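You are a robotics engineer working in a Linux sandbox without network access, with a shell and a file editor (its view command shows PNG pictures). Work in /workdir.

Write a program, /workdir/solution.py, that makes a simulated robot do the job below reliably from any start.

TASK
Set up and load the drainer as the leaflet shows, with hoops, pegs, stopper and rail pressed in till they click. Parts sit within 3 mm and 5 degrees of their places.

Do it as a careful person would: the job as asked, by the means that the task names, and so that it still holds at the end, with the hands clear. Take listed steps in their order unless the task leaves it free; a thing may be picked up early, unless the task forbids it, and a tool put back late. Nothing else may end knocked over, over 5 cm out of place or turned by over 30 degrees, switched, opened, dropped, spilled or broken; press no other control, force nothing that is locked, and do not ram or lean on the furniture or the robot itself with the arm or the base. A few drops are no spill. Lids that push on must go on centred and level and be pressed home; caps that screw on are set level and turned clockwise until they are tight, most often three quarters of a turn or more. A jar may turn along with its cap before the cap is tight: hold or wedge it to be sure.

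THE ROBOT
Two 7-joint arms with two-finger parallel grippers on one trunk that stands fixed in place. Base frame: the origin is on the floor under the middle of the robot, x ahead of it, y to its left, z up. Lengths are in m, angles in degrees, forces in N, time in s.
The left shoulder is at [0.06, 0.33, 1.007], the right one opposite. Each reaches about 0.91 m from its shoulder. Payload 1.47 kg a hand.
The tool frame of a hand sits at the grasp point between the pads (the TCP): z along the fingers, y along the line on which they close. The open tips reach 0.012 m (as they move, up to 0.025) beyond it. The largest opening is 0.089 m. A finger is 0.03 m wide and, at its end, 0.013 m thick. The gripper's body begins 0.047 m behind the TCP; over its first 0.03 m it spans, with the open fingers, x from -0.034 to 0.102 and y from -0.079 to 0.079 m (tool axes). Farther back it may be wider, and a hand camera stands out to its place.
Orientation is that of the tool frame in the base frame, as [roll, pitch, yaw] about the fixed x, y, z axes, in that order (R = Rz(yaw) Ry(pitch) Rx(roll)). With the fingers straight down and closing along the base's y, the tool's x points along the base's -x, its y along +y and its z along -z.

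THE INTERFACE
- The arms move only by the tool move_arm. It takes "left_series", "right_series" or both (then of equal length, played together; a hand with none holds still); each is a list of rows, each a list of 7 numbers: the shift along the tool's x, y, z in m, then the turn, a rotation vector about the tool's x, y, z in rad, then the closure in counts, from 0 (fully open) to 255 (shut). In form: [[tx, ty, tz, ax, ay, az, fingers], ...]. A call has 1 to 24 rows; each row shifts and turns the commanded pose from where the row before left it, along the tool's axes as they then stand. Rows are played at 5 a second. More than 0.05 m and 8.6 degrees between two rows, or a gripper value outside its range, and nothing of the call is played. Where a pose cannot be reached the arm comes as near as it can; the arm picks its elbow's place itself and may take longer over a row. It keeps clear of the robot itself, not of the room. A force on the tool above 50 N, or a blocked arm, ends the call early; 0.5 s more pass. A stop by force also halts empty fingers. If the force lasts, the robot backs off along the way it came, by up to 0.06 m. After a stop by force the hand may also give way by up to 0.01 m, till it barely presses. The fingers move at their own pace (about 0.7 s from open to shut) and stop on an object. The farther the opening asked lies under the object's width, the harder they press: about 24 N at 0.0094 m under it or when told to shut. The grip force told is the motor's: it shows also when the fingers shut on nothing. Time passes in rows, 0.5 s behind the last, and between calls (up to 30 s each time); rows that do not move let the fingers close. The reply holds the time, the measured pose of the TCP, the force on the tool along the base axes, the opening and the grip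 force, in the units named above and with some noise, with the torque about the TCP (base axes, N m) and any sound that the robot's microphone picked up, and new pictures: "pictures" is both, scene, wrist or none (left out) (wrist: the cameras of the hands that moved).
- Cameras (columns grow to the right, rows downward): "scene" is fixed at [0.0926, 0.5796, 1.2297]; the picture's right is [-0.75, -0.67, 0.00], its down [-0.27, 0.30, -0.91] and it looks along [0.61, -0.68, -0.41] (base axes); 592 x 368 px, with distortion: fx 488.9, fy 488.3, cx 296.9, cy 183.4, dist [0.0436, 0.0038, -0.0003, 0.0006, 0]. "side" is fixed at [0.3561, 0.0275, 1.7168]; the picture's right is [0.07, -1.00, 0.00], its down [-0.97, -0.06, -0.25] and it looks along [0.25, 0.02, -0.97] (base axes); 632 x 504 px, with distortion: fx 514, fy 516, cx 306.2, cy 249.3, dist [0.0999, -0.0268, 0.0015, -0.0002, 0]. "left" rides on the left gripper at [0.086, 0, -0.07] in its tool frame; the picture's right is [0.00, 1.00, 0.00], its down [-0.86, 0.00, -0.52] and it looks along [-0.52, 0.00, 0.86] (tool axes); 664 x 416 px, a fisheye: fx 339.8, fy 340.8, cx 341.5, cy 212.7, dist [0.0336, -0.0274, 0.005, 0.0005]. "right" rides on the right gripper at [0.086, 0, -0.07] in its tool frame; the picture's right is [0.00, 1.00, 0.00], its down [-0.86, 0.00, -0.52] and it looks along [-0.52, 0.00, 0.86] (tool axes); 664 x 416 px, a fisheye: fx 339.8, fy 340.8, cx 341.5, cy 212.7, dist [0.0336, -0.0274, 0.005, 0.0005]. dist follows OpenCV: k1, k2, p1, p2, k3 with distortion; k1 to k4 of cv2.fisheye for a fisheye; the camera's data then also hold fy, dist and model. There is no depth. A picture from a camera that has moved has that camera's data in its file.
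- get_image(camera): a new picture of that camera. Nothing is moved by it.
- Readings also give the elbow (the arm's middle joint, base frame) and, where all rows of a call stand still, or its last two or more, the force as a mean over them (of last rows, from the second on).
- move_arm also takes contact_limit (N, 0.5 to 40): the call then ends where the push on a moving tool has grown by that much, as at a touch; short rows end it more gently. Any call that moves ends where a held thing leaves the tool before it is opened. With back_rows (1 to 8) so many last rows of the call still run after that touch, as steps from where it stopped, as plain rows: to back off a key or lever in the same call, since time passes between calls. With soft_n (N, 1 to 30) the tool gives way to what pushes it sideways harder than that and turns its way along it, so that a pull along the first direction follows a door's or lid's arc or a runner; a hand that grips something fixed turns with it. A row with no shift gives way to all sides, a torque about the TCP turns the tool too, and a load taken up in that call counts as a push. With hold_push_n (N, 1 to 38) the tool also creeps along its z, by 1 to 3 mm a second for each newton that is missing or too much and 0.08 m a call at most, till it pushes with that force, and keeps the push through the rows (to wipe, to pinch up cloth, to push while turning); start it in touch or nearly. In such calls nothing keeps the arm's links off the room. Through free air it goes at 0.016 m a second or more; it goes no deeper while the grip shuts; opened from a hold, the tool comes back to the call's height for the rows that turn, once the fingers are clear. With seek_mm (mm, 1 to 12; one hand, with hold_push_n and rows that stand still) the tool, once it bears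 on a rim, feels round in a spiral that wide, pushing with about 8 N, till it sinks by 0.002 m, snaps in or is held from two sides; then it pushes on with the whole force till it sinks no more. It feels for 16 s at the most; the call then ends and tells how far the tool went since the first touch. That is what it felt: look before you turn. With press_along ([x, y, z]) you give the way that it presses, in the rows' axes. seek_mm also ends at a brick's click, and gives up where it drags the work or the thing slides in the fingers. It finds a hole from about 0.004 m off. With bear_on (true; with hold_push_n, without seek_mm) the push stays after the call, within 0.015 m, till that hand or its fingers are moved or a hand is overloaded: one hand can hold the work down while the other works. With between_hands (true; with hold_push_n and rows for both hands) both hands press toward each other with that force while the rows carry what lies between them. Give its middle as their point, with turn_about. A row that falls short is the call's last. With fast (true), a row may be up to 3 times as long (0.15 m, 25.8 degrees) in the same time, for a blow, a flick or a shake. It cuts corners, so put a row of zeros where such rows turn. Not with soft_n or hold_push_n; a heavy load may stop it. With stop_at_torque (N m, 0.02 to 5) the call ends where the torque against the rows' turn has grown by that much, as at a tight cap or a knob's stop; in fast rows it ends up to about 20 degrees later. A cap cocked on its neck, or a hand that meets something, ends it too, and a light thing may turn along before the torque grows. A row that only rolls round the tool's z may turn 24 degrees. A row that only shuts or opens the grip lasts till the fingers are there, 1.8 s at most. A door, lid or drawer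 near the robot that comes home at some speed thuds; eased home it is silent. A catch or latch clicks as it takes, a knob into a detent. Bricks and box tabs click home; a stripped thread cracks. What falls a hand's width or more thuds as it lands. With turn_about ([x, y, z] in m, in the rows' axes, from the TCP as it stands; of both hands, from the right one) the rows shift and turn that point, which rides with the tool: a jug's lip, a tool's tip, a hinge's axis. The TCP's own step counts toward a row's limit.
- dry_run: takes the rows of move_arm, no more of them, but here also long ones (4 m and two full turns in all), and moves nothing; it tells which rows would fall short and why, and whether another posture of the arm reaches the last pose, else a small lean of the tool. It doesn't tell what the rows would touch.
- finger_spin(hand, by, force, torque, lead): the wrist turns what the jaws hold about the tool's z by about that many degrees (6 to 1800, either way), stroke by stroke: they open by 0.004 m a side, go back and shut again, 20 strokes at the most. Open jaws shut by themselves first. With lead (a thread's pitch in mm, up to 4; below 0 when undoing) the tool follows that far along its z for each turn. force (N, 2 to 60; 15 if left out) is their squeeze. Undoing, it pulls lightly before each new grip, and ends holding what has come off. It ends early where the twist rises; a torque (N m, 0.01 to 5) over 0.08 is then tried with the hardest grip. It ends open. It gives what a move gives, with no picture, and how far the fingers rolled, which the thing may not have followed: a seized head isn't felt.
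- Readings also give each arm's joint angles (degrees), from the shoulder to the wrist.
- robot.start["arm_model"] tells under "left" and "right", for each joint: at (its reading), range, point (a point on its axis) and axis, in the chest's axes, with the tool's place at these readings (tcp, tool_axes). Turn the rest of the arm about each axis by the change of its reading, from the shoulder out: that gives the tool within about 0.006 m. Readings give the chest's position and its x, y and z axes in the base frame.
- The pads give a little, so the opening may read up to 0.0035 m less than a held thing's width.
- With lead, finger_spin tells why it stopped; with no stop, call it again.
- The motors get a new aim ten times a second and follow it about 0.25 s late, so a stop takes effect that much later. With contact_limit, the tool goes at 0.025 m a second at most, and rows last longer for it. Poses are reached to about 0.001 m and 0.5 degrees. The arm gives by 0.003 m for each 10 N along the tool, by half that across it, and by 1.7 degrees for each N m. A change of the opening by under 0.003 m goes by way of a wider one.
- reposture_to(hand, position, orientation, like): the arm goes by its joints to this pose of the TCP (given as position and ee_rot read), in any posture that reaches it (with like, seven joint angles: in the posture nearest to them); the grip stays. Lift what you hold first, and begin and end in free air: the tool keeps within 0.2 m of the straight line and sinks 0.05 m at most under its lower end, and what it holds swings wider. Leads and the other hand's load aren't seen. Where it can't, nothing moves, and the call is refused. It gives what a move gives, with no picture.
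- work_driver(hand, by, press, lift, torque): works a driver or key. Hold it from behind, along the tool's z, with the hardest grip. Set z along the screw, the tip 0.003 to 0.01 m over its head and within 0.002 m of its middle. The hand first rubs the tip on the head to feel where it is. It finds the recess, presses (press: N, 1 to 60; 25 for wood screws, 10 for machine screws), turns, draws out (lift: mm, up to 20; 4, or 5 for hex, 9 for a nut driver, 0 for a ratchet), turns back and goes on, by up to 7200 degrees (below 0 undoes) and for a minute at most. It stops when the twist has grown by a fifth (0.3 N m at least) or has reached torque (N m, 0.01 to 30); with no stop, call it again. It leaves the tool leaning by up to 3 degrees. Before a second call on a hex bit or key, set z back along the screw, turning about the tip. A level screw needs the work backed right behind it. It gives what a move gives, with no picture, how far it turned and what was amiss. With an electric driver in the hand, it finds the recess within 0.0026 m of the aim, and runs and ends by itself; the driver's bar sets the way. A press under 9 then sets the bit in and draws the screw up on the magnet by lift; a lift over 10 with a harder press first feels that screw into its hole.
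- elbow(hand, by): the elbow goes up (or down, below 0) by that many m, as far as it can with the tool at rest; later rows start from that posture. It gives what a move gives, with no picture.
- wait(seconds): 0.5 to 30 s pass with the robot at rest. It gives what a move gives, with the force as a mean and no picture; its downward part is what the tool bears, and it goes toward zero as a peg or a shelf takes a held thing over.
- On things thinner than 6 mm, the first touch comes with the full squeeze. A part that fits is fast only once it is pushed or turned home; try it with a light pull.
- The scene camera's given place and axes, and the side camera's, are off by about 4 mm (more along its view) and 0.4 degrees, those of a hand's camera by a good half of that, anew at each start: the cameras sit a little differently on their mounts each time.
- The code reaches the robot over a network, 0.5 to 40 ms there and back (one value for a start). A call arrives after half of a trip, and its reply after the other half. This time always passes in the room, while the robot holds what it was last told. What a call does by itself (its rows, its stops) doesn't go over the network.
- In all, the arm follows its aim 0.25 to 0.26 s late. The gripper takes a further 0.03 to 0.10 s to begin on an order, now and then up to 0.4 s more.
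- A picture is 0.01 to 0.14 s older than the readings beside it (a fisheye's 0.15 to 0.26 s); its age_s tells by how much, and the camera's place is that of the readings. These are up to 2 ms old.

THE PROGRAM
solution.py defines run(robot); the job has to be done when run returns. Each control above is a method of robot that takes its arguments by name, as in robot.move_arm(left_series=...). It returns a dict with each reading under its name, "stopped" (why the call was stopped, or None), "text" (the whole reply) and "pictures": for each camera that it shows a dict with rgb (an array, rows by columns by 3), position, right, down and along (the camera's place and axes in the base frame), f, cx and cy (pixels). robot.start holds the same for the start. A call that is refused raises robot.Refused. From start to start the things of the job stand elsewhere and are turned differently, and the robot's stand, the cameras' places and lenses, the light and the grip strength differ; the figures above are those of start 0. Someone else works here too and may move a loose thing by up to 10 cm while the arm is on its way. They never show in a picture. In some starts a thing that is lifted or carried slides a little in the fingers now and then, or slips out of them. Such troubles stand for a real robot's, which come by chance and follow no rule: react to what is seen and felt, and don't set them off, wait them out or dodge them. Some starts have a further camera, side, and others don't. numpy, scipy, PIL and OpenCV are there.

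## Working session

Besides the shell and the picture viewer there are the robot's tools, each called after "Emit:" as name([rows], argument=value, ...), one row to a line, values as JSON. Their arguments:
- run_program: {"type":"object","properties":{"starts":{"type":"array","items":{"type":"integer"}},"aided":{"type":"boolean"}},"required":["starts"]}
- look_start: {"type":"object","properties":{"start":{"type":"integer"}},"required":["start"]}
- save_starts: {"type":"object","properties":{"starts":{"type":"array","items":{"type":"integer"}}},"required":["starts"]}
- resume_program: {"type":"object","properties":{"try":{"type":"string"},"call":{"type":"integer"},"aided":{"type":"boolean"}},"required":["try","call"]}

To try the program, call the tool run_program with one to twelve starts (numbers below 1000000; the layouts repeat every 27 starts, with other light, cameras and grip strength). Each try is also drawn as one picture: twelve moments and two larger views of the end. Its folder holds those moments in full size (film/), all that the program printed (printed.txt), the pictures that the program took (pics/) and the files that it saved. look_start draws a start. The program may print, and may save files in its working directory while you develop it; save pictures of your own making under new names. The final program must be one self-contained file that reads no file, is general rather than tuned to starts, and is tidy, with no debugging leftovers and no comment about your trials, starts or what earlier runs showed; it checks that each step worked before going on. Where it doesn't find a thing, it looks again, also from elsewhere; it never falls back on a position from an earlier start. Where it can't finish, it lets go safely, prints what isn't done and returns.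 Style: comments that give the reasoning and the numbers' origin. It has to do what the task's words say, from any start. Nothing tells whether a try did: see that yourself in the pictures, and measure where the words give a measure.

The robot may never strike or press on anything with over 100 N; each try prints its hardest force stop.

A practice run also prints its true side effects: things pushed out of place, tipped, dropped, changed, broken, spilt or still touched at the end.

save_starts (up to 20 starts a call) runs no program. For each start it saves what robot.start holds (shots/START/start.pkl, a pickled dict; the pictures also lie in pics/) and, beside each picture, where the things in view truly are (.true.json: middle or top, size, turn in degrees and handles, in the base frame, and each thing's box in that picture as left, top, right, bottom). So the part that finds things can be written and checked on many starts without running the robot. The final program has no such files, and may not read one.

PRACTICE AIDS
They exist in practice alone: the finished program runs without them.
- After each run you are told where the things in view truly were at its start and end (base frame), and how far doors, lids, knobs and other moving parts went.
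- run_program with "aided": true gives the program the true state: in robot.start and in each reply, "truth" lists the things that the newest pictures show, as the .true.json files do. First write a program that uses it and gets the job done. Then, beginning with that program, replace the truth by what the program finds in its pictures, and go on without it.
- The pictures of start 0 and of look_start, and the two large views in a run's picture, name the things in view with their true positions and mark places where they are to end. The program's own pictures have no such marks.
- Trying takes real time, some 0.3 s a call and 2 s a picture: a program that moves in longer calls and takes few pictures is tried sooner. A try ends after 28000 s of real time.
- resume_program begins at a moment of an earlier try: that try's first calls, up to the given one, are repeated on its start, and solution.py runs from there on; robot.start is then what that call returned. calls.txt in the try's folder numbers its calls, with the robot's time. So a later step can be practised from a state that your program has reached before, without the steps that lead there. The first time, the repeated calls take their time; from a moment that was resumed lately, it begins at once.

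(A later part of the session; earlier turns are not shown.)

```bash
cd /workdir && cat src/2_models.py
```

```text
# ---------------------------------------------------------------- the parts
# All sizes are in mm and were measured on the parts. Each part's frame has its
# origin under its foot and z up, as it stands in the finished drainer.

FLOOR = 8                                   # the tray's floor and the seat of every socket
HOOP_SLOTS = [(-110, 0), (-80, 0), (-50, 0)]
PEG_SOCKETS = [(8, 35), (8, -35)]
DRAIN = (75, -52)
RAIL_SLOT = (117, 15)

BASE = Shape(
    [prism(rectangle(131.5, 71.5, corner=8.5), 0, FLOOR)]
    + wall(rectangle(135, 75, corner=12), rectangle(131.5, 71.5, corner=8.5), 0, 16)
    + [prism(rectangle(9.5, 28.5, *p), FLOOR, 20) for p in HOOP_SLOTS]
    + [box(-120, -40, 31 * s, 36 * s, FLOOR, 30) for s in (1, -1)]
    + [prism(circle(12, *p), FLOOR, 20) for p in PEG_SOCKETS]
    + [prism(circle(12, *DRAIN), FLOOR, 16), prism(rectangle(9.5, 53.5, *RAIL_SLOT), FLOOR, 20)],
    [ring(rectangle(6.7, 25.7, *p), 20) for p in HOOP_SLOTS]
    + [ring(circle(7.7, *p), 20) for p in PEG_SOCKETS]
    + [ring(circle(6.6, *DRAIN), 16), ring(rectangle(6.7, 50.7, *RAIL_SLOT), 20)],
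    spacing=4)

# The parts board, with z = 0 on its top. Its holders are things to keep off.
BOARD_HALF, BOARD_THICKNESS = (330, 140), 12
SAUCER_RACKS = (-196, -261)
HOLDERS = ([(9.5, 28.5, x, -94.5, 8) for x in (-110, -65, -20)]
           + [(9.5, 53.5, 185, 55, 8), (22, 5.2, 240, -85, 25)])
BOARD = Shape(
    [prism(rectangle(*BOARD_HALF), -BOARD_THICKNESS, 0)]
    + [prism(rectangle(*h[:4]), 0, h[4]) for h in HOLDERS]
    + [prism(circle(10.5, x, -94.5), 0, 8) for x in (30, 75)]
    + [box(x + 8 * s, x + 12 * s, 2, 118, 0, 65) for x in SAUCER_RACKS for s in (1, -1)],
    spacing=5)

# What surrounds the board, in its frame: the table, the leaflet that leans back
# behind it, the crate at one end and the kitchen things at the other.
ROOM = Shape([box(-900, 900, -160, 450, -60, -BOARD_THICKNESS),
              (ring(rectangle(215, 103, 0, 247), -BOARD_THICKNESS), ring(rectangle(215, 10, 0, 340), 258)),
              box(348, 750, -101, 290, -BOARD_THICKNESS, 40),
              box(-800, -345, -140, 170, -BOARD_THICKNESS, 60),
              box(-800, -215, 170, 350, -BOARD_THICKNESS, 200)], spacing=15)

HOOP = Shape([box(-6, 6, -25, 25, 0, 17.5), box(-6, 6, -25, 25, 69, 78)]
             + [box(-6, 6, 18 * s, 25 * s, 17.5, 69) for s in (1, -1)],
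             bevel=lambda x, y, z: 2 * ((abs(y) > 24) | (z < 1) | (z > 77)))
PEG = Shape([cone(7, 7, 0, 57), cone(7, 6.3, 57, 57.7)], spacing=2)
STOPPER = Shape([cone(6, 6, 0, 8), cone(8.8, 8.8, 8, 23.6)], spacing=1.5)
RAIL = Shape([box(-6, 6, -50, 50, 0, 15.7)]
             + [box(-2.5, 2.5, 42.4 * s, 48.4 * s, 15.7, 120) for s in (1, -1)]
             + [box(-2.5, 2.5, -42.4, 42.4, z, z + 10) for z in (41.7, 102)])
# The cup's hook is on its +x side; two pairs of ribs form the divider's groove.
CUP = Shape([box(-25.5, 14.5, -34, 34, 0, 3)]
            + [box(x, x + 3, -34, 34, 0, 85) for x in (-28.5, 14.5)]
            + [box(-28.5, 17.5, 34 * s, 37 * s, 0, 85) for s in (1, -1)]
            + [box(14.5, 28.5, -35, 35, 85, 88), box(25.5, 28.5, -35, 35, 72, 85)]
            + [box(x, x + 3.5, 2.4 * s, 5.2 * s, 3, 80) for x in (-25.5, 11) for s in (1, -1)],
            bevel=lambda x, y, z: 5 * ((abs(y) > 36) & (z > 0.1) & (z < 84.9)))
DIVIDER = Shape([box(-18.5, 18.5, -1.5, 1.5, 0, 84), box(-13.5, 13.5, -6, 6, 84, 99)])
# The saucer's z is its axis and points to its hollow side.
SAUCER = Shape([cone(30, 60, 0, 9.5, 48), cone(60, 60, 9.5, 14, 48)],
               [ring(circle(60.1, sides=48), 9.5)], spacing=4)
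GLASS = Shape([cone(28.3, 23.7, 0, 71.5, 36)])    # upside down, mouth at z = 0


def tip_reach(opening):
    """How far the finger tips stand beyond the TCP: the fingers swing on 60 mm links."""
    return np.sqrt(0.06 ** 2 - (opening / 2 - 0.007) ** 2) - 0.035


@functools.lru_cache(maxsize=None)
def hand_shape(opening_mm):
    """The gripper, its camera and the wrist, in the tool frame."""
    half, tip = opening_mm / 2, tip_reach(opening_mm * MM) / MM
    solids = [box(-34, 34, -52, 52, -155, -46), box(-57, -33, -18, 18, -122, -78),
              box(34, 80, -8, 8, -132, -88), box(73, 110, -17, 17, -106, -64), cone(40, 40, -250, -155, 8),
              box(-8, 8, -86, 86, -90, -70), (ring(rectangle(8, 86), -70), ring(rectangle(8, 76), -46))]
    for s in (1, -1):
        solids += [box(-15, 15, s * half, s * (half + 7), tip - 38, tip),
                   box(-12, 12, s * half, s * (half + 13), tip - 40, tip - 10),
                   (ring(rectangle(15, 17, 0, s * (half + 19)), tip - 66),
                    ring(rectangle(15, 7, 0, s * (half + 11)), tip - 38))]
    return Shape(solids, spacing=0)


# Colours as log(red / green), log(blue / green) and log(brightness / the
# picture's median), each with its tolerance. Shade changes only the last.
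COLOURS = {"teal": ((-0.65, -0.05, 0.0), (0.22, 0.15, 1.0)),
           "orange": ((0.52, -0.85, 0.3), (0.15, 0.22, 1.0)),
           "amber": ((0.38, -0.42, -0.2), (0.13, 0.17, 0.7)),
           "blue": ((-0.22, 0.40, -0.2), (0.18, 0.20, 1.0)),
           "black": ((0.03, -0.06, -1.15), (0.15, 0.15, 0.35)),
           "pale": ((0.02, -0.05, 0.65), (0.13, 0.13, 0.5)),
           "brown": ((0.13, -0.11, -0.2), (0.13, 0.13, 0.4))}


def lattice(xs, ys, zs):
    return np.array(list(itertools.product(xs, ys, zs)), float)


LEANS = sorted({s * a for s in (1, -1) for a in (0, 10, 20, 30, 45, 60, 70, 80, 90, 105, 120, 135, 150)})
ALL_ROUND = range(0, 180, 30)


def pinch(point, across, width, cost=0.0, toward=-EZ, leans=LEANS, turns=(0,)):
    """The grips that close on a point (mm) of a part, as (frame, width, cost).

    The hand may lean about the line on which it closes and have its camera on
    either side. It is best along `toward`, the way in which the part is pushed.
    """
    return [(about(EZ, turn) @ pose(np.column_stack([np.cross(y, toward), y, toward]), np.array(point) * MM)
             @ about(EY, lean), width * MM, cost + (lean / 75) ** 2)
            for y in (across, -across) for lean in leans for turn in turns]


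class Kind:
    """What the parts of one kind have in common.

    core: points inside the part (mm) that show its colour from every side.
    stances: the ways it can rest, as turns; the first is how it is laid out.
    twins: the turns about its z that leave it the same (more than two: it is round).
    """

    def __init__(self, name, shape, colour, core, stances=(np.eye(4),), twins=(0,), grips=()):
        self.name, self.shape, self.round = name, shape, len(twins) > 2
        self.colour, self.core = list(COLOURS).index(colour), np.asarray(core, float) * MM
        self.twins = np.array([about(EZ, angle) for angle in twins])
        self.stances = [self.resting(turn) for turn in stances]
        self.frames, self.widths, self.costs = (np.array([g[i] for g in grips]) for i in range(3))

    def resting(self, turn):
        """The pose with that turn in which its middle is over the origin and its lowest corner at z = 0."""
        return shifted(turn, -apply(turn, self.shape.corners)[:, 2].min() * EZ
                       - apply(turn, self.shape.middle) * (1, 1, 0))

    def askew(self):
        """All the ways in which it may lean on other things, about 22 degrees apart."""
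        span = 360 / len(self.twins)
        return [self.resting(about(EY, tilt) @ about(EZ, roll))
                for tilt in np.linspace(0, 180, 9)
                for roll in np.linspace(0, span, int(span * np.sin(np.radians(tilt)) / 25) + 1, endpoint=False)]


UPRIGHT, INVERTED, ROUND = np.eye(4), about(EX, 180), range(0, 360, 30)
TRAY = Kind("base", BASE, "pale", lattice((-25, 40, 95), (-20, 20, 55), (FLOOR,)))
PARTS_BOARD = Kind("board", BOARD, "brown", lattice((-300, -150, 150, 300), (-125, -40), (0,)))
SURROUNDINGS = Kind("room", ROOM, "pale", ())
HOOPS = Kind("hoop", HOOP, "teal",
             np.vstack([lattice((0,), (-21.5, 21.5), (12, 32, 52, 73)), lattice((0,), (-7, 7), (12, 73))]),
             (UPRIGHT, about(EY, 90), about(EX, 90)), (0, 180),
             pinch((0, 0, 72), EX, 12) + pinch((0, 0, 68), EY, 50, 0.5))
PEGS = Kind("peg", PEG, "orange", lattice((0,), (0,), (13, 23, 33, 43, 53)),
            (UPRIGHT, about(EY, 90)), ROUND, pinch((0, 0, 48), EY, 14, turns=ALL_ROUND))
STOPPERS = Kind("stopper", STOPPER, "black", lattice((-4, 4), (-4, 4), (12, 20)),
                (UPRIGHT, about(EY, 90), INVERTED), ROUND, pinch((0, 0, 19), EY, 17.6, turns=ALL_ROUND))
RAILS = Kind("rail", RAIL, "teal", lattice((0,), (-44, -22, 0, 22, 44), (12,)),
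             (UPRIGHT, about(EY, 91.5)), (0, 180),
             pinch((0, 0, 107), EX, 5) + pinch((0, 45.4, 78), EY, 6, 2) + pinch((0, -45.4, 78), EY, 6, 2))
CUPS = Kind("cup", CUP, "pale", lattice((-24, 13), (-32, 0, 32), (40, 80)),
            (UPRIGHT, about(EY, -90), about(EX, 90), about(EX, -90), about(EY, 80), INVERTED),
            grips=pinch((0, 0, 79), EX, 57) + pinch((-5.5, 0, 73), EY, 74, 0.6)
            + pinch((-5.5, 35.5, 77), EY, 3, 1.5) + pinch((-5.5, -35.5, 77), EY, 3, 1.5))
# The divider lies flat and must end upright. Held at a slant, by the corners of the pads, it spares the wrist
# half of that turn; held square, the pads must keep beyond the plate, which is wider than the head.
DIVIDERS = Kind("divider", DIVIDER, "teal",
                np.vstack([lattice((-13, 13), (0,), (6, 30, 54, 78)), lattice((-8, 8), (0,), (92,))]),
                (about(EX, 87), about(EY, 90)), (0, 180),
                [grip for y, z, lean in ((8.9, 89.2, 45), (6.5, 90, 60), (0, 101.5, 80), (0, 101.5, 85))
                 for grip in pinch((0, y, z), EX, 27, toward=about(EX, -lean)[:3, :3] @ -EZ, leans=(0,), turns=(0, 180))]
                + pinch((0, 0, 92), EX, 27, leans=(-20, 0, 20)) + pinch((0, 0, 92), EY, 12, 0.3)
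                + [grip for z in (45, 62) for grip in pinch((0, 0, z), EX, 37, 0.3, turns=(0, 180), leans=(70, 78, 87, 96))]
                + pinch((8, 0, 62), EY, 3, 0.5) + pinch((-8, 0, 62), EY, 3, 0.5))
# A saucer lines up with the pads, so they must lie on its wall, which slopes by 18 degrees.
SAUCERS = Kind("saucer", SAUCER, "blue", ring(circle(60, sides=24), 12),
               (about(EY, 90), UPRIGHT, INVERTED), range(0, 360, 15),
               pinch((51, 0, 9), unit((-9.5, 0, 30)), 4.7, toward=unit((-30, 0, -9.5)),
                     leans=(0,), turns=range(0, 360, 15)))
GLASSES = Kind("glass", GLASS, "amber", lattice((-10, 10), (-10, 10), (30, 66)),
               (UPRIGHT, about(EY, 86.3), INVERTED), range(0, 360, 15),
               pinch((0, 0, 65), EY, 49, leans=(-60, -45, -30, -20, -10, 0, 10, 20, 30, 45, 60), turns=range(0, 180, 15)))
CLICKING = (HOOPS, PEGS, STOPPERS, RAILS)


class Thing:
    """One thing in the room, as the program believes it to be."""

    def __init__(self, kind, place):
        self.kind, self.shape, self.pose = kind, kind.shape, place
        self.outlined = None

    def outline(self):
        """Its edge samples in the base frame, and the box round them."""
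        if self.outlined is None or self.outlined[0] is not self.pose:
            points = apply(self.pose, self.shape.points)
            self.outlined = self.pose, points, points.min(0) - 2 * MM, points.max(0) + 2 * MM
        return self.outlined[1:]

    @property
    def middle(self):
        return apply(self.pose, self.shape.middle)

    def twin_of(self, goal):
        """Of the poses in which the thing looks as it would at the goal, the one nearest its own."""
        if self.kind.round:
            return pose(spin(swing(self.pose[:3, 2], goal[:3, 2])) @ self.pose[:3, :3], goal[:3, 3])
        return min(goal @ self.kind.twins, key=lambda twin: apart(self.pose, twin)[1])

    def misfit(self, goal):
        """How far its middle is from where the goal has it, and by how many degrees it is turned."""
        centre = at(*self.shape.middle)
        return apart(self.pose @ centre, self.twin_of(goal) @ centre)


def gaps(shape, places, things, far):
    """For each of the poses, how near the shape comes to any of the things, up to `far`.

    Its corners are held against their faces, and their edges against its faces.
    """
    corners = apply(places, shape.corners)
    low, high = corners.min((0, 1)) - far, corners.max((0, 1)) + far
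    least, edges = np.full(len(places), far), [np.zeros((0, 3))]
    for thing in things:
        points, bottom, top = thing.outline()
        if np.all((bottom < high) & (top > low)):
            least = np.minimum(least, thing.shape.nearest(apply(inverse(thing.pose) @ places, shape.corners), far))
            edges.append(points[inside(points, low, high)])
    return np.minimum(least, shape.nearest(apply(inverse(places), np.vstack(edges)), far))
```

```bash
cd /workdir && cat src/3_vision.py
```

```text
# ---------------------------------------------------------------- pictures

def edge_field(image):
    """Edge contrast times (cos, sin) of twice the gradient's angle, from all three colours."""
    gx, gy = (cv2.Scharr(image, cv2.CV_32F, *d, scale=1 / 32) for d in ((1, 0), (0, 1)))
    total = np.ones((1, 3), np.float32)
    field = np.dstack([cv2.transform(gx * gx - gy * gy, total), cv2.transform(2 * gx * gy, total)])
    size = np.sqrt(cv2.magnitude(field[..., 0], field[..., 1])) + 1e-3
    # Contrast is taken relative to the local brightness, so shade counts like sun.
    level = cv2.GaussianBlur(cv2.transform(image, total / 3), (0, 0), 3) + 25
    return field / (size * level)[..., None]


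def sample(image, pixels):
    pixels = pixels.astype(np.float32)
    return cv2.remap(image, pixels[..., 0], pixels[..., 1], cv2.INTER_LINEAR)


class Sight:
    """What the camera of an arm sees with the tool at a pose; hands are (shape, pose)."""

    def __init__(self, arm, tool, hands):
        self.arm, self.tool, self.hands = arm, tool, hands

    @property
    def camera(self):
        return self.tool @ self.arm.mount

    def project(self, points):
        """Pixels of points, by OpenCV's fisheye model."""
        lens, local = self.arm.lens, apply(inverse(self.camera), points)
        aside = np.hypot(local[..., 0], local[..., 1]) + 1e-9
        angle = np.arctan2(aside, local[..., 2])
        bent = angle * np.polyval([*lens["dist"][::-1], 1], angle ** 2)
        scale = (bent / aside)[..., None] * (lens["f"], lens["fy"])
        return local[..., :2] * scale + (lens["cx"], lens["cy"])

    def shows(self, points, blockers=()):
        """Which points lie in the picture and behind neither a hand nor a blocker."""
        camera, pixels = self.camera, self.project(points)
        height, width = self.arm.lens["rgb"].shape[:2]
        seen = np.all((pixels > 6) & (pixels < (width - 6, height - 6)), -1)
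        seen &= angle_between(points - camera[:3, 3], camera[:3, 2]) < 58   # the corners are black
        for shape, place in [*self.hands, *blockers]:
            back = inverse(place)
            seen[seen] = ~shape.hides(apply(back, points[seen]), apply(back, camera[:3, 3]))
        return seen


class View(Sight):
    """A picture that the camera of an arm has taken where it is now."""

    def __init__(self, rgb, arm, hands):
        super().__init__(arm, arm.pose, hands)
        self.image = cv2.GaussianBlur(rgb.astype(np.float32), (0, 0), 0.6)
        self.edges = edge_field(self.image)

    def tints(self):
        """How well each pixel fits each of the colours (0 to 255)."""
        red, green, blue = cv2.split(np.log(self.image + 4))
        measures = np.dstack([red - green, blue - green, green - np.median(green)])
        return np.dstack([255 * np.exp(-0.5 * np.sum(((measures - middle) / spread) ** 2, -1))
                          for middle, spread in np.float32(list(COLOURS.values()))]).astype(np.uint8)


class Trace:
    """The edges of one thing in one view, and the picture's edges near each of them."""

    PEAKS = 5

    def __init__(self, thing, view, scene, window):
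        shape, place, camera = thing.shape, thing.pose, view.camera
        eye = apply(inverse(place), camera[:3, 3])
        chosen = shape.facing(eye)
        blockers = [(t.shape, t.pose) for t in scene if t is not thing] + [(shape, place)]
        chosen = chosen[view.shows(apply(place, shape.skin(chosen)), blockers)]
        self.thing, self.view, self.chosen = thing, view, chosen
        self.points = apply(place, shape.apparent(chosen, eye))
        self.pixels = view.project(self.points)
        if not len(chosen):
            return
        slopes = np.stack([view.project(self.points + 1e-4 * e) - self.pixels
                           for e in np.eye(3)], -1) / 1e-4
        tangent = np.einsum("nij,nj->ni", slopes, shape.along[chosen] @ place[:3, :3].T)
        self.normal = unit(tangent[:, ::-1] * (1, -1))
        self.slope = np.einsum("ni,nij->nj", self.normal, slopes)
        # Errors along an edge go together, so 20 pixels of it count as one reading.
        self.weight = np.linalg.norm(tangent, axis=1) * shape.spacing / 20
        self.find_peaks(window)

    def find_peaks(self, window):
        steps = np.arange(-window, window + 0.1, 0.5)
        nx, ny = self.normal.T
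        field = sample(self.view.edges, self.pixels[:, None] + steps[:, None] * self.normal[:, None])
        line = field[..., 0] * (nx * nx - ny * ny)[:, None] + field[..., 1] * (2 * nx * ny)[:, None]
        before, here, after = line[:, :-4], line[:, 2:-2], line[:, 4:]
        is_peak = (here > line[:, 1:-3]) & (here >= line[:, 3:-1])
        # Grain gives contrasts of up to 0.012; from 0.04 on an edge is beyond doubt.
        strength = np.where(is_peak, np.clip((here - 0.012) / 0.03, 0, 1), 0)
        vertex = 0.5 * (before - after) / np.minimum(before - 2 * here + after, -1e-6)
        best = np.argsort(-strength * here, axis=1)[:, :self.PEAKS]
        self.offsets = np.take_along_axis(steps[2:-2] + np.clip(vertex, -0.5, 0.5), best, 1)
        self.strength = np.take_along_axis(strength, best, 1)

    def slopes_for(self, centre, axes):
        """Pixels across each edge for a shift along, and a turn about, the given axes."""
        return np.hstack([self.slope @ axes, np.cross(self.points - centre, self.slope) @ axes])

    def agreement(self):
        """For each edge sample, how well an edge of the picture lies on it (0 to 1)."""
        return (self.strength * np.exp(-0.5 * (self.offsets / 1.2) ** 2)).max(1)


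def traces(things, views, scene, window=3):
    found = (Trace(thing, view, scene, window) for thing in things for view in views)
    return [t for t in found if len(t.chosen) >= 8]


def doubt(shift, turn, axes=np.eye(3), lever=np.zeros(3)):
    """How far a pose may be off: mm along, and degrees about, each of three axes.

    lever leads from the point about which the thing turns to its middle.
    """
    spread = np.zeros((6, 6))
    spread[:3, :3] = axes * np.asarray(shift) * MM
    spread[3:, 3:] = axes * np.radians(turn)
    spread[:3, 3:] = np.cross(spread[3:, 3:].T, lever).T
    return spread


def settle_edges(slopes, found, start, blur, tries):
    """The most likely unknowns (in units of their doubt), by annealed soft matching.

    Each edge sample is drawn to the picture's edges near it. The pull reaches
    `blur` pixels at first and narrows, so that close parallel edges sort
    themselves out. Several starting guesses are run and the best one is kept.
    """
    offsets, strength, weight = (np.concatenate([getattr(t, k) for t in found])
                                 for k in ("offsets", "strength", "weight"))
    guesses = start + np.random.default_rng(0).normal(size=(tries, len(start))) * 0.8
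    guesses[0] = start
    for width in np.geomspace(blur, 0.7, 14):
        misses = offsets - ((guesses - start) @ slopes.T)[..., None]
        pulls = strength * np.exp(-0.5 * (misses / width) ** 2)
        support = pulls.sum(-1) + 0.08
        score = np.log(support) @ weight - 0.5 * np.sum(guesses ** 2, 1)
        trust = weight / support / width ** 2
        stiffness = slopes.T * (trust * pulls.sum(-1))[:, None] @ slopes + np.eye(len(start))
        force = (trust * (pulls * misses).sum(-1)) @ slopes - guesses
        guesses = guesses + np.linalg.solve(stiffness, force[..., None])[..., 0]
    return guesses[np.argmax(score)]


def fit(doubts, views, scene, window=10, arms=()):
    """Move the things (doubts: thing -> doubt) so that their edges match the views.

    With arms, the mounts of their cameras are fitted as well. The robot's data
    have them about 3 mm and 0.25 degrees off.
    """
    owners = [*doubts, *arms]
    spreads = {**doubts, **{arm: doubt(3.5, 0.3) for arm in arms}}
    first = {**{t: t.pose for t in doubts}, **{arm: arm.mount for arm in arms}}
    slots = {owner: slice(6 * i, 6 * i + 6) for i, owner in enumerate(owners)}
    unknowns = np.zeros(6 * len(owners))
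    for reach, tries in ((window, 1 if arms else 12), (max(window / 2, 4), 1), (4, 1)):
        found = traces(doubts, views, scene, reach)
        if not found:
            return []
        rows = []
        for t in found:
            row = np.zeros((len(t.points), len(unknowns)))
            row[:, slots[t.thing]] = t.slopes_for(t.thing.middle, np.eye(3)) @ spreads[t.thing]
            if t.view.arm in arms:
                camera = t.view.camera
                row[:, slots[t.view.arm]] = (-t.slopes_for(camera[:3, 3], camera[:3, :3])
                                             @ spreads[t.view.arm])
            rows.append(row)
        unknowns = settle_edges(np.vstack(rows), found, unknowns, reach / 3, tries)
        for owner in owners:
            shift, turn = np.split(spreads[owner] @ unknowns[slots[owner]], 2)
            if owner in doubts:
                middle = apply(first[owner], owner.shape.middle)
                owner.pose = pose(spin(turn), middle + shift) @ at(*-middle) @ first[owner]
            else:
                owner.mount = first[owner] @ pose(spin(turn), shift)
    return traces(doubts, views, scene)


def length(found):
    """How much edge is traced, in readings."""
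    return sum(t.weight.sum() for t in found)


def match(found):
    """The share of the traced edges that the pictures bear out."""
    return sum(t.agreement() @ t.weight for t in found) / length(found) if found else 0.0


def tint(thing, views, scene):
    """How well the thing's core shows its colour where nothing else hides it."""
    core, values = apply(thing.pose, thing.kind.core), []
    blockers = [(t.shape, t.pose) for t in scene if t is not thing]
    for view in views:
        seen = view.shows(core + 0.5 * MM * EZ, blockers)
        if seen.any():
            values.append(sample(view.tints[..., thing.kind.colour], view.project(core[seen])[None])[0])
    return np.concatenate(values).mean() / 255 if values else 0.0


class Search:
    """Looks for things by stacking the views, as seen from above, level by level.

    An edge or a colour that really lies at a level falls on the same spot in
    all views; anything higher or lower is smeared out.
    """

    BINS = 8

    def __init__(self, views, low, high, cell):
        self.views, self.cell, self.low = views, cell, np.array(low[:2])
        self.size = 8 * np.ceil((np.array(high[:2]) - self.low) / cell / 8).astype(int)
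        self.levels = {}

    def level(self, index):
        """Evidence for edges in each of the directions, then for each colour."""
        if index not in self.levels:
            # Projecting every eighth point is enough: the lens bends smoothly.
            xs, ys = (low + self.cell * (np.arange(-8, n + 8, 8) + 3.5) for low, n in zip(self.low, self.size))
            points = lattice(xs, ys, (index * 2 * self.cell,))
            edges = tints = count = 0
            for view in self.views:
                coarse = np.column_stack([view.project(points), view.shows(points)])
                fine = cv2.resize(np.float32(coarse).reshape(len(xs), len(ys), 3), None, fx=8, fy=8)[8:-8, 8:-8]
                seen = np.float32(fine[..., 2:] > 0.75)
                field = edge_field(sample(view.image, fine))
                edges = edges + seen * field / (cv2.magnitude(field[..., 0], field[..., 1])[..., None] + 0.04)
                tints, count = tints + seen * sample(view.tints, fine), count + seen
            edges, tints = edges / np.maximum(count, 1.5), tints / np.maximum(count, 1.5) / 255
            angles = 2 * np.pi * np.arange(self.BINS) / self.BINS
            maps = [cv2.dilate(edges @ np.float32([np.cos(a), np.sin(a)]), np.ones((3, 3))) for a in angles]
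            self.levels[index] = np.stack(maps + list(np.moveaxis(tints, -1, 0))).astype(np.float16)
        return self.levels[index]

    def template(self, kind, stance):
        """The level edges that show from above, and their directions."""
        shape, eye = kind.shape, apply(inverse(stance), np.array([0.01, 0.02, 2.0]))
        chosen = shape.facing(eye)
        chosen = chosen[~shape.hides(shape.skin(chosen), eye)]
        along = shape.along[chosen] @ stance[:3, :3].T
        level = np.flatnonzero(np.abs(along[:, 2]) < 0.6)
        level = level[np.random.default_rng(0).permutation(len(level))[:90]]
        return apply(stance, shape.points[chosen[level]]), along[level]

    def gather(self, points, channels, cache):
        """The mean evidence under the points, for every place of their origin."""
        total = np.zeros(self.size, np.float32)
        steps = np.round(points / (self.cell, self.cell, 2 * self.cell)).astype(int)
        for (i, j, k), channel in zip(steps, channels):
            if (k, channel) not in cache:
                cache[k, channel] = self.level(k)[channel].astype(np.float32)
            source = cache[k, channel][max(i, 0):max(self.size[0] + i, 0), max(j, 0):max(self.size[1] + j, 0)]
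            total[max(-i, 0):, max(-j, 0):][:source.shape[0], :source.shape[1]] += source
        return total / len(points)

    def score(self, kind, option, points, along, core, cache):
        """Edges times colour. A little of each is granted, so that neither rules a place out alone."""
        dx, dy, _ = (along @ option[:3, :3].T).T
        bins = np.round(-np.arctan2(dy, dx) / np.pi * self.BINS).astype(int) % self.BINS
        return ((self.gather(apply(option, points), bins, cache) + 0.05)
                * (self.gather(apply(option, core), [self.BINS + kind.colour] * len(core), cache) + 0.1))

    def guesses(self, kind, stances, heights):
        """Poses of a kind, resting in one of the stances at one of the heights; the likeliest first."""
        found = []
        for stance in stances:
            points, along = self.template(kind, stance)
            core, cache, plumb = apply(stance, kind.core), {}, abs(stance[2, 2]) > 0.99
            span = 360 / len(kind.twins) if plumb else 360
            turns = int(np.radians(span) * np.hypot(*points.T[:2]).max() / (2.5 * self.cell)) + 1
            turns = 1 if kind.round and plumb else turns
            for z in heights:
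                options = [at(z=z) @ about(EZ, yaw) for yaw in np.arange(turns) * span / turns]
                scores = np.array([self.score(kind, option, points, along, core, cache) for option in options])
                best, which = scores.max(0), scores.argmax(0)
                peaks = np.argwhere(best == cv2.dilate(best, np.ones((9, 9))))
                for cell in sorted(map(tuple, peaks), key=lambda cell: -best[cell])[:10]:
                    found.append((best[cell], at(*self.low + self.cell * np.array(cell)) @ options[which[cell]] @ stance))
        return [place for _, place in sorted(found, key=lambda entry: -entry[0])]
```

```bash
cd /workdir && cat src/4_arm.py
```

```text
# ---------------------------------------------------------------- the arms

class Trouble(Exception):
    """A step went wrong in a way that a new look and a new try may mend."""


class Arm:
    """One arm: its readings, its kinematics and its moves."""

    # Elbow up, with the wrist bent down, to either side, or up.
    SEEDS = np.radians([(0, 15, 0, 100, q5, q6, 0) for q5, q6 in ((0, 50), (-80, 50), (80, 50), (0, -45))])
    # The arm as balls: from the elbow to the wrist, then wrist, body, camera and fingers.
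    FOREARM = np.linspace(0, 1, 5)[:, None]
    HAND = np.array([(0, 0, -0.17), (0, 0.04, -0.08), (0, -0.04, -0.08), (0.08, 0, -0.085),
                     (0, 0.03, -0.01), (0, -0.03, -0.01)])
    RADII = np.array([0.085, 0.075, 0.07, 0.07, 0.075, 0.06, 0.06, 0.06, 0.04, 0.045, 0.045])

    def __init__(self, robot, side, listen):
        start, model = robot.start, robot.start["arm_model"][side]
        chest = pose(np.transpose(start["chest axes"]), start["chest position"])
        self.robot, self.side, self.listen = robot, side, listen
        self.pivots, self.axes = apply(chest, np.array(model["point"])), unit(model["axis"]) @ chest[:3, :3].T
        self.zero, self.limits = np.radians(model["at"]), np.radians(model["range"])
        self.tool = chest @ pose(spin(spin_of(np.transpose(model["tool_axes"]))), model["tcp"])
        self.load = self.hold = None        # the thing in the hand, and its pose in the tool frame
        self.closure = self.troubles = 0     # troubles: how often a step has failed with this load
        self.pose = None
        self.read(start)
        self.aim = self.pose                # the commanded pose, which the rows shift and turn
        self.lens = start["pictures"][side]
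        camera = np.column_stack([self.lens[axis] for axis in ("right", "down", "along")])
        self.mount = inverse(self.pose) @ pose(spin(spin_of(camera)), self.lens["position"])

    def read(self, reply):
        def reading(name):
            return np.array(reply[f"{self.side}_{name}"], float)

        now = pose(Rotation.from_euler("xyz", reading("ee_rot"), degrees=True).as_matrix(), reading("position"))
        self.trail, self.pose = np.array([now if self.pose is None else self.pose, now]), now
        self.joints, self.width = np.radians(reading("joint angles")), float(reading("gripper_width"))
        if self.load:
            self.load.pose = self.pose @ self.hold

    @property
    def shape(self):
        return hand_shape(round(self.width / MM))

    def forward(self, joints):
        """For a stack of postures: the tool's pose and each joint's pivot and axis."""
        turns = spin((joints - self.zero)[..., None] * self.axes)
        links = pose(turns, self.pivots - np.einsum("...ij,...j->...i", turns, self.pivots))
        for i in range(1, 7):
            links[..., i, :, :] = links[..., i - 1, :, :] @ links[..., i, :, :]
        pivots, axes = (np.einsum("...ij,...j->...i", links[..., :3, :3], v) for v in (self.pivots, self.axes))
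        return links[..., 6, :, :] @ self.tool, pivots + links[..., :3, 3], axes

    def solve(self, goals, joints, rounds, ease=0.0):
        """Damped least squares, as the robot follows rows; ease draws the elbow upright.

        Gives the joints and whether they reach the goals. 0.3 m weighs turns against shifts.
        """
        for _ in range(rounds):
            tools, pivots, axes = self.forward(joints)
            miss = np.concatenate([(goals - tools)[..., :3, 3], 0.3 * spin_of(goals @ inverse(tools))], -1)
            slopes = np.concatenate([np.cross(axes, tools[..., None, :3, 3] - pivots), 0.3 * axes], -1)
            drift = -ease * joints * (0, 0, 1, 0, 0.15, 0, 0)
            wanted = miss - np.einsum("...i,...ij->...j", drift, slopes)
            gram = np.swapaxes(slopes, -1, -2) @ slopes + 1e-4 * np.eye(6)
            change = drift + (slopes @ np.linalg.solve(gram, wanted[..., None]))[..., 0]
            joints = joints + change / np.maximum(1, np.abs(change).max(-1, keepdims=True) / 0.5)
        return joints, np.linalg.norm(miss, axis=-1) < 2 * MM

    def strain(self, joints):
        """What a posture costs: joints near their ends, the elbow swung out or nearly straight."""
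        spare = np.degrees(np.minimum(joints - self.limits[:, 0], self.limits[:, 1] - joints))
        degrees = np.degrees(joints)
        cost = (2 * np.sum(np.maximum(1 - spare / 45, 0) ** 2, -1) + (degrees[..., 2] / 70) ** 2
                + (degrees[..., 4] / 150) ** 2 + np.maximum((70 - degrees[..., 3]) / 25, 0) ** 2)
        # The arm is at full stretch with the elbow at 28 degrees. Plans are made with
        # an empty hand and keep a reserve, which may be used up once the load is taken.
        reserve = 0 if self.load else 4
        return np.where((spare.min(-1) > 3 + reserve) & (degrees[..., 3] > 34 + reserve), cost, np.inf)

    def postures(self, goals):
        """For each goal a posture from each seed, and its strain (infinite if out of reach)."""
        flat = goals.reshape(-1, 4, 4)
        joints = np.zeros((len(flat), len(self.SEEDS), 7))
        strain = np.full(joints.shape[:2], np.inf)
        # The wrist is 0.25 m behind the TCP and gets no farther than 0.74 m from the shoulder.
        within = np.linalg.norm(flat[:, :3, 3] - 0.25 * flat[:, :3, 2] - self.pivots[0], axis=1) < 0.74
        chosen = np.flatnonzero(within & (flat[:, 2, 2] < 0.1))
        if len(chosen):
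            _, first, copies = np.unique(flat[chosen].reshape(-1, 16).round(2), axis=0,
                                         return_index=True, return_inverse=True)
            found, reached = self.solve(flat[chosen[first], None], np.tile(self.SEEDS, (len(first), 1, 1)), 22, 0.3)
            found = (found + np.pi) % (2 * np.pi) - np.pi
            joints[chosen] = found[copies.ravel()]
            strain[chosen] = np.where(reached, self.strain(found), np.inf)[copies.ravel()]
        return joints.reshape(goals.shape[:-2] + joints.shape[1:]), strain.reshape(goals.shape[:-2] + (-1,))

    def track(self, path, joints):
        """The postures that the arm will take along a path, as far as it can keep to it."""
        track = []
        for goal in path:
            joints, reached = self.solve(goal, joints, 4)
            # The robot slows down for a joint that has far to go; 25 to 30 degrees in a row is a wrist flip.
            flips = track and np.degrees(np.abs(joints - track[-1])).max() > (30 if self.load else 25)
            if not reached or flips or np.isinf(self.strain(joints)):
                break
            track.append(joints)
        return np.array(track)

    def follow(self, path, joints):
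        """The postures along a path, or None if the arm cannot keep to all of it."""
        track = self.track(path, joints)
        return track if len(track) == len(path) else None

    def balls(self, joints):
        tools, pivots, _ = self.forward(np.atleast_2d(joints))
        forearm = pivots[:, None, 3] + self.FOREARM * (pivots[:, None, 4] - pivots[:, None, 3])
        return np.concatenate([forearm, apply(tools, self.HAND)], 1)

    def distance_to(self, other, joints):
        """How near this arm comes, in any of the postures, to the other arm and what they hold."""
        mine, theirs = self.balls(joints), other.balls(other.joints)[0]
        least = (np.linalg.norm(mine[:, :, None] - theirs, axis=-1) - self.RADII[:, None] - self.RADII).min()
        if self.load:
            middles = apply(self.forward(np.atleast_2d(joints))[0] @ self.hold, self.load.shape.middle)
            least = min(least, (np.linalg.norm(middles - theirs, axis=-1) - self.RADII).min() - self.load.shape.radius)
        if other.load:
            least = min(least, (np.linalg.norm(mine - other.load.middle, axis=-1) - self.RADII).min()
                        - other.load.shape.radius)
        return least

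    def command(self, rows, **options):
        """Play rows of six numbers; tells whether the arm was stopped."""
        reply = self.robot.move_arm(**{self.side + "_series": [[*row, self.closure] for row in rows.tolist()]}, **options)
        aim = functools.reduce(np.matmul, pose(spin(rows[:, 3:]), rows[:, :3]), self.aim)
        self.heed(reply, None if reply["stopped"] or "hold_push_n" in options else aim)
        return bool(reply["stopped"])

    def heed(self, reply, aim):
        """Take in the reply to a move. If the move fell short, the robot goes on from where the tool is."""
        self.read(reply)
        self.listen(reply)
        self.aim = self.pose if aim is None or apart(aim, self.pose)[0] > 5 * MM else aim
        if self.load and self.has_lost_it():
            raise Trouble(f"the {self.load.kind.name} has left the {self.side} hand")

    def has_lost_it(self):
        return self.width < self.gripped - min(5 * MM, self.gripped / 2)

    def play(self, path, **options):
        """Move through the poses, a row for each; tells whether the arm was stopped on the way."""
        path = np.concatenate([[self.aim], *map(functools.partial(line, step=0.049, turn=8.5), [self.aim, *path], path)])
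        steps = inverse(path[:-1]) @ path[1:]
        rows = np.column_stack([steps[:, :3, 3], spin_of(steps)])
        return any(self.command(rows[i:i + 24], **options) for i in range(0, len(rows), 24))

    def move(self, path):
        """Follow a path through free air."""
        # Half a degree of error at the start of a long way puts its end 5 mm off; much more is a hindrance.
        if self.play(path) or apart(self.pose, path[-1])[0] > 15 * MM:
            raise Trouble(f"the {self.side} arm did not get where it was sent")

    def feel(self, goal, force=3.0):
        """Move straight to a pose, slowly; tells whether a touch ended the move."""
        return self.play(line(self.aim, goal, 5 * MM, 2), contact_limit=force)

    def steady(self, goal, gauge):
        """Work the tool onto a pose; tells whether it touched something.

        The columns of gauge are three directions, each divided by the miss that is allowed along it.
        The joints stick and slip, which scatters the tool by about 0.5 mm round
        its aim. Making up for all of a miss would add to that, so only half is.
        """
        for _ in range(6):
            if np.linalg.norm((goal - self.pose)[:3, 3] @ gauge) < 1 and apart(self.pose, goal)[1] < 0.4:
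                break
            self.aim = between(self.aim, self.pose, 0.5)
            if self.feel(goal):
                return True
        return False

    def jaws(self, opening):
        """Set the opening; the counts are evenly spread over the 89 mm."""
        closure = max(round(255 * (1 - opening / 0.0889)), 0)
        if closure != self.closure:
            self.closure = closure
            self.command(np.zeros((2, 6)))

    def take(self, thing, hold):
        self.load, self.hold, self.gripped, self.troubles = thing, hold, self.width, 0
        thing.pose = self.pose @ hold
        self.taken_from = thing.middle

    def let_go(self, opening):
        self.load = None
        self.jaws(opening)

    def reposture(self, goal, joints):
        """Go to a pose by the joints; tells whether the robot found a way."""
        orientation = Rotation.from_matrix(goal[:3, :3]).as_euler("xyz", degrees=True)
        try:
            reply = self.robot.reposture_to(hand=self.side, position=goal[:3, 3].tolist(),
                                            orientation=orientation.tolist(), like=np.degrees(joints).tolist())
        except self.robot.Refused:
            return False
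        self.heed(reply, goal)
        return True
```

```bash
cd /workdir && cat src/5_moves.py
```

```text
# ---------------------------------------------------------------- planning and moving

DOWN = about(EX, 180)       # fingers down, camera on the far side
BACK_OFF, RISE = 0.025, 0.045   # the hand leaves a grip along its fingers, then upward
SPARE_TO_TAKE, SPARE_TO_LEAVE = (12 * MM, 7 * MM), 7 * MM    # opening beyond the part's width
HEADROOM = 0.06             # a hand that holds something keeps that much higher
# How far the finger tips reach past the gripped point, and what a shallow grip costs.
DEPTHS = [(12 * MM, 0), (9 * MM, 0.1), (6 * MM, 0.3), (4 * MM, 0.6), (3 * MM, 0.9), (2 * MM, 1.4), (1 * MM, 2)]


def hover_over(tool):
    return shifted(tool @ at(z=-BACK_OFF), RISE * EZ)


def aimed(eyes, target, headings):
    """Camera poses at the eyes that look at the target; the picture's top points to the heading."""
    along = unit(np.asarray(target) - eyes)
    right = unit(np.cross(along, spin(np.radians(headings)[..., None] * EZ)[..., 0]))
    return pose(np.stack(np.broadcast_arrays(right, np.cross(along, right), along), -1), eyes)


def unlike(views, target):
    """A dislike of the directions from which a target has been seen: one view tells little of depth."""
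    seen = unit(np.array([view.camera[:3, 3] for view in views]).reshape(-1, 3) - target)
    return lambda rays: 3 * np.sum((rays @ seen.T) ** 4, 1)


def effort(a, b):
    """What it costs to go from one posture to another; a quarter turn of one joint costs 0.4."""
    return 0.16 * np.sum((a - b) ** 2, -1)


Grip = collections.namedtuple("Grip", "arm hold width spare depth cost posture")   # hold: the thing in the tool frame


class Mover:
    """Moves the two arms among the things that are known."""

    def __init__(self, robot):
        self.robot, self.board = robot, None
        self.arms = [Arm(robot, side, self.listen) for side in ("left", "right")]
        self.things, self.room = [], []
        self.fast, self.shaken = set(), set()   # parts that have clicked, and that may have come loose again
        self.blocked = []                       # grips on the way to which the hand met something

    def listen(self, reply):
        """A snap is a part going home, a pop one coming loose."""
        heard = " ".join(text for text in reply["text"].splitlines() if text.startswith("heard"))
        for sound in re.findall("snap|pop", heard):
            held = {arm.load for arm in self.arms if arm.load and arm.load.kind in CLICKING}
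            parts = held if held and sound == "snap" else self.suspects()
            if sound == "snap":
                self.fast |= parts
                self.shaken -= parts
            elif not parts & self.shaken:       # a suspect that was fast after all pops as it is gripped
                self.fast -= parts
                self.shaken |= parts

    def suspects(self):
        """The clicked parts that a hand may just have pushed, itself or through loose things; else the nearest."""
        clicked, found = self.fast | self.shaken, set()
        others = [thing for thing in self.things if thing.kind not in (TRAY, PARTS_BOARD)]
        pushers = [(arm.shape, arm.trail) for arm in self.arms]
        for shape, places in pushers:
            for thing in [t for t in others if gaps(shape, places, [t], 6 * MM).min() < 6 * MM]:
                others.remove(thing)
                if thing in clicked:
                    found.add(thing)
                else:
                    pushers.append((thing.shape, thing.pose[None]))
        return found or set(sorted(clicked, key=lambda part: min(
            gaps(shape, places, [part], 1.0).min() for shape, places in pushers))[:1])

    def other(self, arm):
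        return self.arms[arm is self.arms[0]]

    def obstacles(self, but=None):
        return [thing for thing in self.things + self.room if thing is not but]

    def route(self, arm, start, joints, goal, posture, hand, load=None, hold=None):
        """The lowest way up, across and down that is clear: its poses and postures, or None.

        On the way across the tool turns as it would if every joint went evenly
        to its new angle. That takes the way round that the joints' ranges allow.
        """
        step, turn, margin = (0.03, 6, 0.014) if load else (0.04, 7.5, 0.022)
        turns = arm.forward(np.linspace(joints, posture, 21))[0]
        count = int(max(apart(start, goal)[0] / step, 20 * apart(turns[:-1], turns[1:])[1].max() / turn)) + 2
        direct = pose(arm.forward(np.linspace(joints, posture, count))[0][:, :3, :3],
                      np.linspace(start[:3, 3], goal[:3, 3], count))
        direct[0], direct[-1] = start, goal
        obstacles = self.obstacles(load)
        for lift in (0, 0.02, 0.04, 0.06, 0.08, 0.10, 0.125, 0.15, 0.18, 0.22, 0.26):
            across = direct.copy()
            across[:, 2, 3] = np.maximum(direct[:, 2, 3], direct[:, 2, 3].min() + lift)
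            if gaps(hand, across, obstacles, margin).min() < margin:
                continue
            if load and gaps(load.shape, across @ hold, obstacles, margin).min() < margin:
                continue
            # The repeated poses at both corners keep the lagging arm from cutting them.
            path = np.concatenate([line(start, across[0], step, turn), across, across[-1:],
                                   line(across[-1], goal, step, turn)])
            track = arm.follow(path, joints)
            if track is None:
                return None
            if self.other(arm).load and arm.distance_to(self.other(arm), track) < 0:
                continue
            forearm = arm.balls(track)[:, :len(arm.FOREARM)].reshape(-1, 3)
            if all(t.shape.nearest(apply(inverse(t.pose), forearm), 0.08) >= 0.08 for t in obstacles):
                return path, track
        return None

    def make_way(self, arm, track):
        """Send the other arm away if this one would come within 3 cm of it."""
        if arm.distance_to(self.other(arm), track) < 0.03 and not self.other(arm).load:
            self.park(self.other(arm))

    def follow_route(self, arm, path, track):
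        self.make_way(arm, track)
        arm.move(path)

    def rest_pose(self, arm):
        """Before its own shoulder, well above the table and out of the other arm's way."""
        return at(0.42, np.sign(arm.pivots[0, 1]) * 0.42, 1.05) @ about(EY, -15) @ DOWN

    def way_for(self, arm, start, joints, goal, posture):
        """A route for the hand as it is now, with whatever it holds."""
        return self.route(arm, start, joints, goal, posture, arm.shape, arm.load, arm.hold)

    def park(self, arm):
        rest = self.rest_pose(arm)
        postures, strains = arm.postures(rest)
        way = self.way_for(arm, arm.pose, arm.joints, rest, postures[np.argmin(strains)])
        if way and arm.distance_to(self.other(arm), way[1]) > 0:
            arm.move(way[0])
        else:
            self.withdraw(arm)
            arm.reposture(rest, postures[np.argmin(strains)])

    def withdraw(self, arm):
        """Up and back toward the arm's place of rest, as far as it gets without turning the tool."""
        back, ways, obstacles = pose(arm.aim[:3, :3], self.rest_pose(arm)[:3, 3]), [], self.obstacles(arm.load)
        bodies = [(arm.shape, np.eye(4))] + ([(arm.load.shape, arm.hold)] if arm.load else [])
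        for height in np.array([1.0, 0.97, 0.94, 0.91, 0.88]) + HEADROOM * bool(arm.load):
            raised = shifted(arm.aim, max(height - arm.aim[2, 3], 0) * EZ)
            if not ways or all(gaps(shape, line(raised, back) @ hold, obstacles, 0.02).min() >= 0.02 for shape, hold in bodies):
                path = np.concatenate([line(arm.aim, raised), [raised], line(raised, back)])
                ways.append([arm.aim, *path[:len(arm.track(path, arm.joints))]])
        way = min(ways, key=lambda way: round(apart(way[-1], back)[0], 2))
        if apart(arm.aim, way[-1])[0] > 0.02:
            arm.play(np.array(way[1:]))

    def gates(self, arm, goal, posture):
        """Where a hand can set out from to reach a pose in about the given posture: (pose, joints).

        Rows cannot set the elbow. If it is wrong where the arm stands, the arm
        must first move by its joints, which it may do only well above the table.
        """
        way = self.way_for(arm, arm.pose, arm.joints, goal, posture)
        if way and np.degrees(np.abs(way[1][-1] - posture)).max() < 25:
            yield arm.pose, arm.joints
        shoulder, partner = arm.pivots[0], self.other(arm)
        outward = shoulder + 0.48 * unit((goal[:3, 3] - shoulder) * (1, 1, 0))
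        for x, y, _ in (outward, self.rest_pose(arm)[:3, 3], goal[:3, 3]):
            gate, joints = pose(goal[:3, :3], (x, y, max(goal[2, 3], 1.05 + HEADROOM * bool(arm.load)))), posture
            for station in line(goal, gate):
                joints = arm.solve(station, joints, 4)[0]
            if (np.isfinite(arm.strain(joints)) and not (partner.load and arm.distance_to(partner, joints) < 0.06)
                    and self.way_for(arm, gate, joints, goal, posture)):
                yield gate, joints

    def travel(self, arm, goal, posture):
        """Bring a hand to a pose, in about the given posture."""
        for gate, joints in self.gates(arm, goal, posture):
            if gate is not arm.pose:
                self.withdraw(arm)
                self.make_way(arm, np.linspace(arm.joints, joints, 20))
                if not arm.reposture(gate, joints):
                    continue
            way = self.way_for(arm, arm.pose, arm.joints, goal, posture)
            if way:
                return self.follow_route(arm, *way)
        raise Trouble(f"the {arm.side} arm finds no way")

    def clearance(self, tool, width, spare, thing):
        """How near the hand comes to other things at a grip: open on the way there, shut above it."""
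        rises = np.array([0, 0.02, 0.045, 0.08])[:, None] * EZ
        way_in = np.concatenate([[tool @ at(z=-BACK_OFF / 2)], shifted(tool @ at(z=-BACK_OFF), rises)])
        obstacles, least = self.obstacles(thing), 8 * MM
        for opening, places in ((width + spare, tool[None]), (width, shifted(tool, rises)), (width + spare, way_in)):
            if least > 0:
                least = gaps(hand_shape(round(opening / MM)), places, obstacles, least).min()
        return least

    def plan(self, thing, goals, lift, extra=0.0):
        """The best grip with which one arm can carry a thing to one of the goals, or None.

        lift is the offset from a goal at which the carrying ends; extra is a
        cost for each goal. Reach is worked out for all grips at once, the slower
        collision checks only for those that may still beat the best so far.
        """
        kind, options = thing.kind, []
        nominal = kind.frames @ at(z=-0.015)
        for arm in self.arms:
            first, before = arm.postures(thing.pose @ nominal)
            last, after = arm.postures(goals[:, None] @ nominal)
            costs = before[:, :, None] + after[:, :, None] + effort(first[:, :, None], last[:, :, None])
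            costs = costs.reshape(*costs.shape[:2], -1)
            least = costs.min(-1) + kind.costs + np.reshape(extra, (-1, 1))
            for k, g in np.argwhere(np.isfinite(least)):
                i, j = divmod(np.argmin(costs[k, g]), len(arm.SEEDS))
                options.append((least[k, g], arm, goals[k], g, first[g, i], last[k, g, j]))
        known = {}

        def squeeze(tool, width, spare):
            """What it costs to bring the hand that close to things; under 1 mm is too close."""
            key = (tool.round(4) + 0.0).tobytes(), width, spare
            if key not in known:
                tried = any(apart(tool, other)[0] < 0.01 and abs(tool[:3, 1] @ other[:3, 1]) > 0.93 for other in self.blocked)
                gap = 0 if tried else self.clearance(tool, width, spare, thing)
                known[key] = 1.5 * (1 - gap / (8 * MM)) ** 2 if gap > 1 * MM else np.inf
            return known[key]

        best, failures = None, 0
        for cost, arm, goal, g, first, last in sorted(options, key=lambda option: option[0]):
            bound, choice, width = best.cost - 0.05 if best else np.inf, None, kind.widths[g]
            if cost >= bound or failures > 25:
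                break
            for (depth, shallow), (narrow, spare) in itertools.product(DEPTHS, enumerate(SPARE_TO_TAKE)):
                hold = at(z=tip_reach(width) - depth) @ inverse(kind.frames[g])
                total = cost + shallow + 0.4 * narrow
                if total < bound:
                    total += squeeze(thing.pose @ inverse(hold), width, spare)
                if total < bound:
                    total += squeeze(goal @ inverse(hold), width, SPARE_TO_LEAVE)
                if total < bound and all(hand_shape(round((width + s) / MM)).nearest(apply(hold, kind.shape.points), MM)
                                         >= MM for s in (spare, SPARE_TO_LEAVE)):
                    bound, choice = total, Grip(arm, hold, width, spare, depth, total, None)
            if choice:
                tool = thing.pose @ inverse(choice.hold)
                first = arm.solve(tool, first, 6)[0]
                approach = arm.follow(line(tool, hover_over(tool)), first)
                if approach is not None and self.carriage(arm, tool, first, thing, choice.hold, width, goal, last, lift):
                    best = choice._replace(posture=approach[-1])
                else:
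                    failures += 1
        return best

    def carriage(self, arm, tool, joints, thing, hold, width, goal, posture, lift):
        """The route of a held thing to its place above the goal, if the arm can also finish from there."""
        final = goal @ inverse(hold)
        above = shifted(final, lift)
        way = self.route(arm, tool, joints, above, arm.solve(above, posture, 8)[0],
                         hand_shape(round(width / MM)), thing, hold)
        if way and arm.follow(np.concatenate([line(above, final), line(final, hover_over(final))]), way[1][-1]) is not None:
            return way
        return None

    def carry(self, arm, goals, lift):
        """Carry what the arm holds to above the easiest of the goals, by rows alone if it can; gives that goal."""
        finals = goals @ inverse(arm.hold)
        postures, strains = arm.postures(finals)
        costs = strains + effort(postures, arm.joints)
        least, choice = np.inf, None
        for k, seed in zip(*np.unravel_index(np.argsort(costs, None), costs.shape)):
            if costs[k, seed] >= least:
                break
            gap = self.clearance(finals[k], arm.width, SPARE_TO_LEAVE, arm.load)
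            total = costs[k, seed] + 1.5 * (1 - gap / (8 * MM)) ** 2
            if gap > -2 * MM and total < least:     # the last of the way is felt, so a graze does no harm
                way = self.carriage(arm, arm.pose, arm.joints, arm.load, arm.hold, arm.width, goals[k], postures[k, seed], lift)
                if total + 3 * (not way) < least:
                    least, choice = total + 3 * (not way), (k, seed, way)
        if not choice:
            raise Trouble(f"there is no way to carry the {arm.load.kind.name}")
        k, seed, way = choice
        if way:
            self.follow_route(arm, *way)
        else:
            above = shifted(finals[k], lift)
            self.travel(arm, above, arm.solve(above, postures[k, seed], 8)[0])
        return goals[k]

    def hands(self):
        return [(arm.shape, arm.pose) for arm in self.arms]

    def vantage(self, arm, points, but, dislike):
        """The best pose from which an arm's camera sees the points: (cost, tool, posture).

        dislike gives a cost for each direction in which the camera may stand.
        """
        target = points.mean(0)
        ways = [(about(EZ, heading) @ about(EY, slope))[:3, 2]
                for heading in range(0, 360, 20) for slope in (20, 40, 55, 70)]
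        eyes = target + np.concatenate([np.array(ways) * distance for distance in (0.24, 0.30, 0.38)])
        tools = aimed(eyes[:, None], target, np.arange(0, 360, 45)).reshape(-1, 4, 4) @ inverse(arm.mount)
        tools = tools[tools[:, 2, 2] < -0.3]
        postures, strains = arm.postures(tools)
        costs = 0.5 * strains + effort(postures, arm.joints) + 0.4      # 0.4: for moving at all
        postures = np.vstack([arm.joints, postures[np.arange(len(tools)), costs.argmin(1)]])
        tools, costs = np.concatenate([[arm.pose], tools]), np.r_[0, costs.min(1)]
        rays = (tools @ arm.mount)[:, :3, 3] - target
        costs += (np.linalg.norm(rays, axis=1) / 0.27) ** 2 + dislike(unit(rays))
        partner = self.other(arm)
        blockers = [(t.shape, t.pose) for t in self.things if t is not but]
        best = (np.inf, None, None)
        for i in np.argsort(costs):
            if costs[i] >= best[0]:
                break
            if partner.load and arm.distance_to(partner, postures[i]) < 0.025:
                continue
            if gaps(arm.shape, tools[i:i + 1], self.obstacles(), 0.03)[0] < 0.03:
                continue
            sight = Sight(arm, tools[i], [(arm.shape, tools[i]), (partner.shape, partner.pose)])
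            total = costs[i] + 7 * (1 - sight.shows(points, blockers).mean())
            if total < best[0] and (i == 0 or any(self.gates(arm, tools[i], postures[i]))):
                best = (total, tools[i], postures[i])
        return best

    def look(self, *arms):
        """A picture from each of the arms. A still row first: a picture is up to 0.26 s old."""
        reply = self.robot.move_arm(pictures="wrist", **{a.side + "_series": [[0] * 6 + [a.closure]] for a in arms})
        for arm in self.arms:
            arm.read(reply)
        self.listen(reply)
        return [View(reply["pictures"][arm.side]["rgb"], arm, self.hands()) for arm in arms]
```

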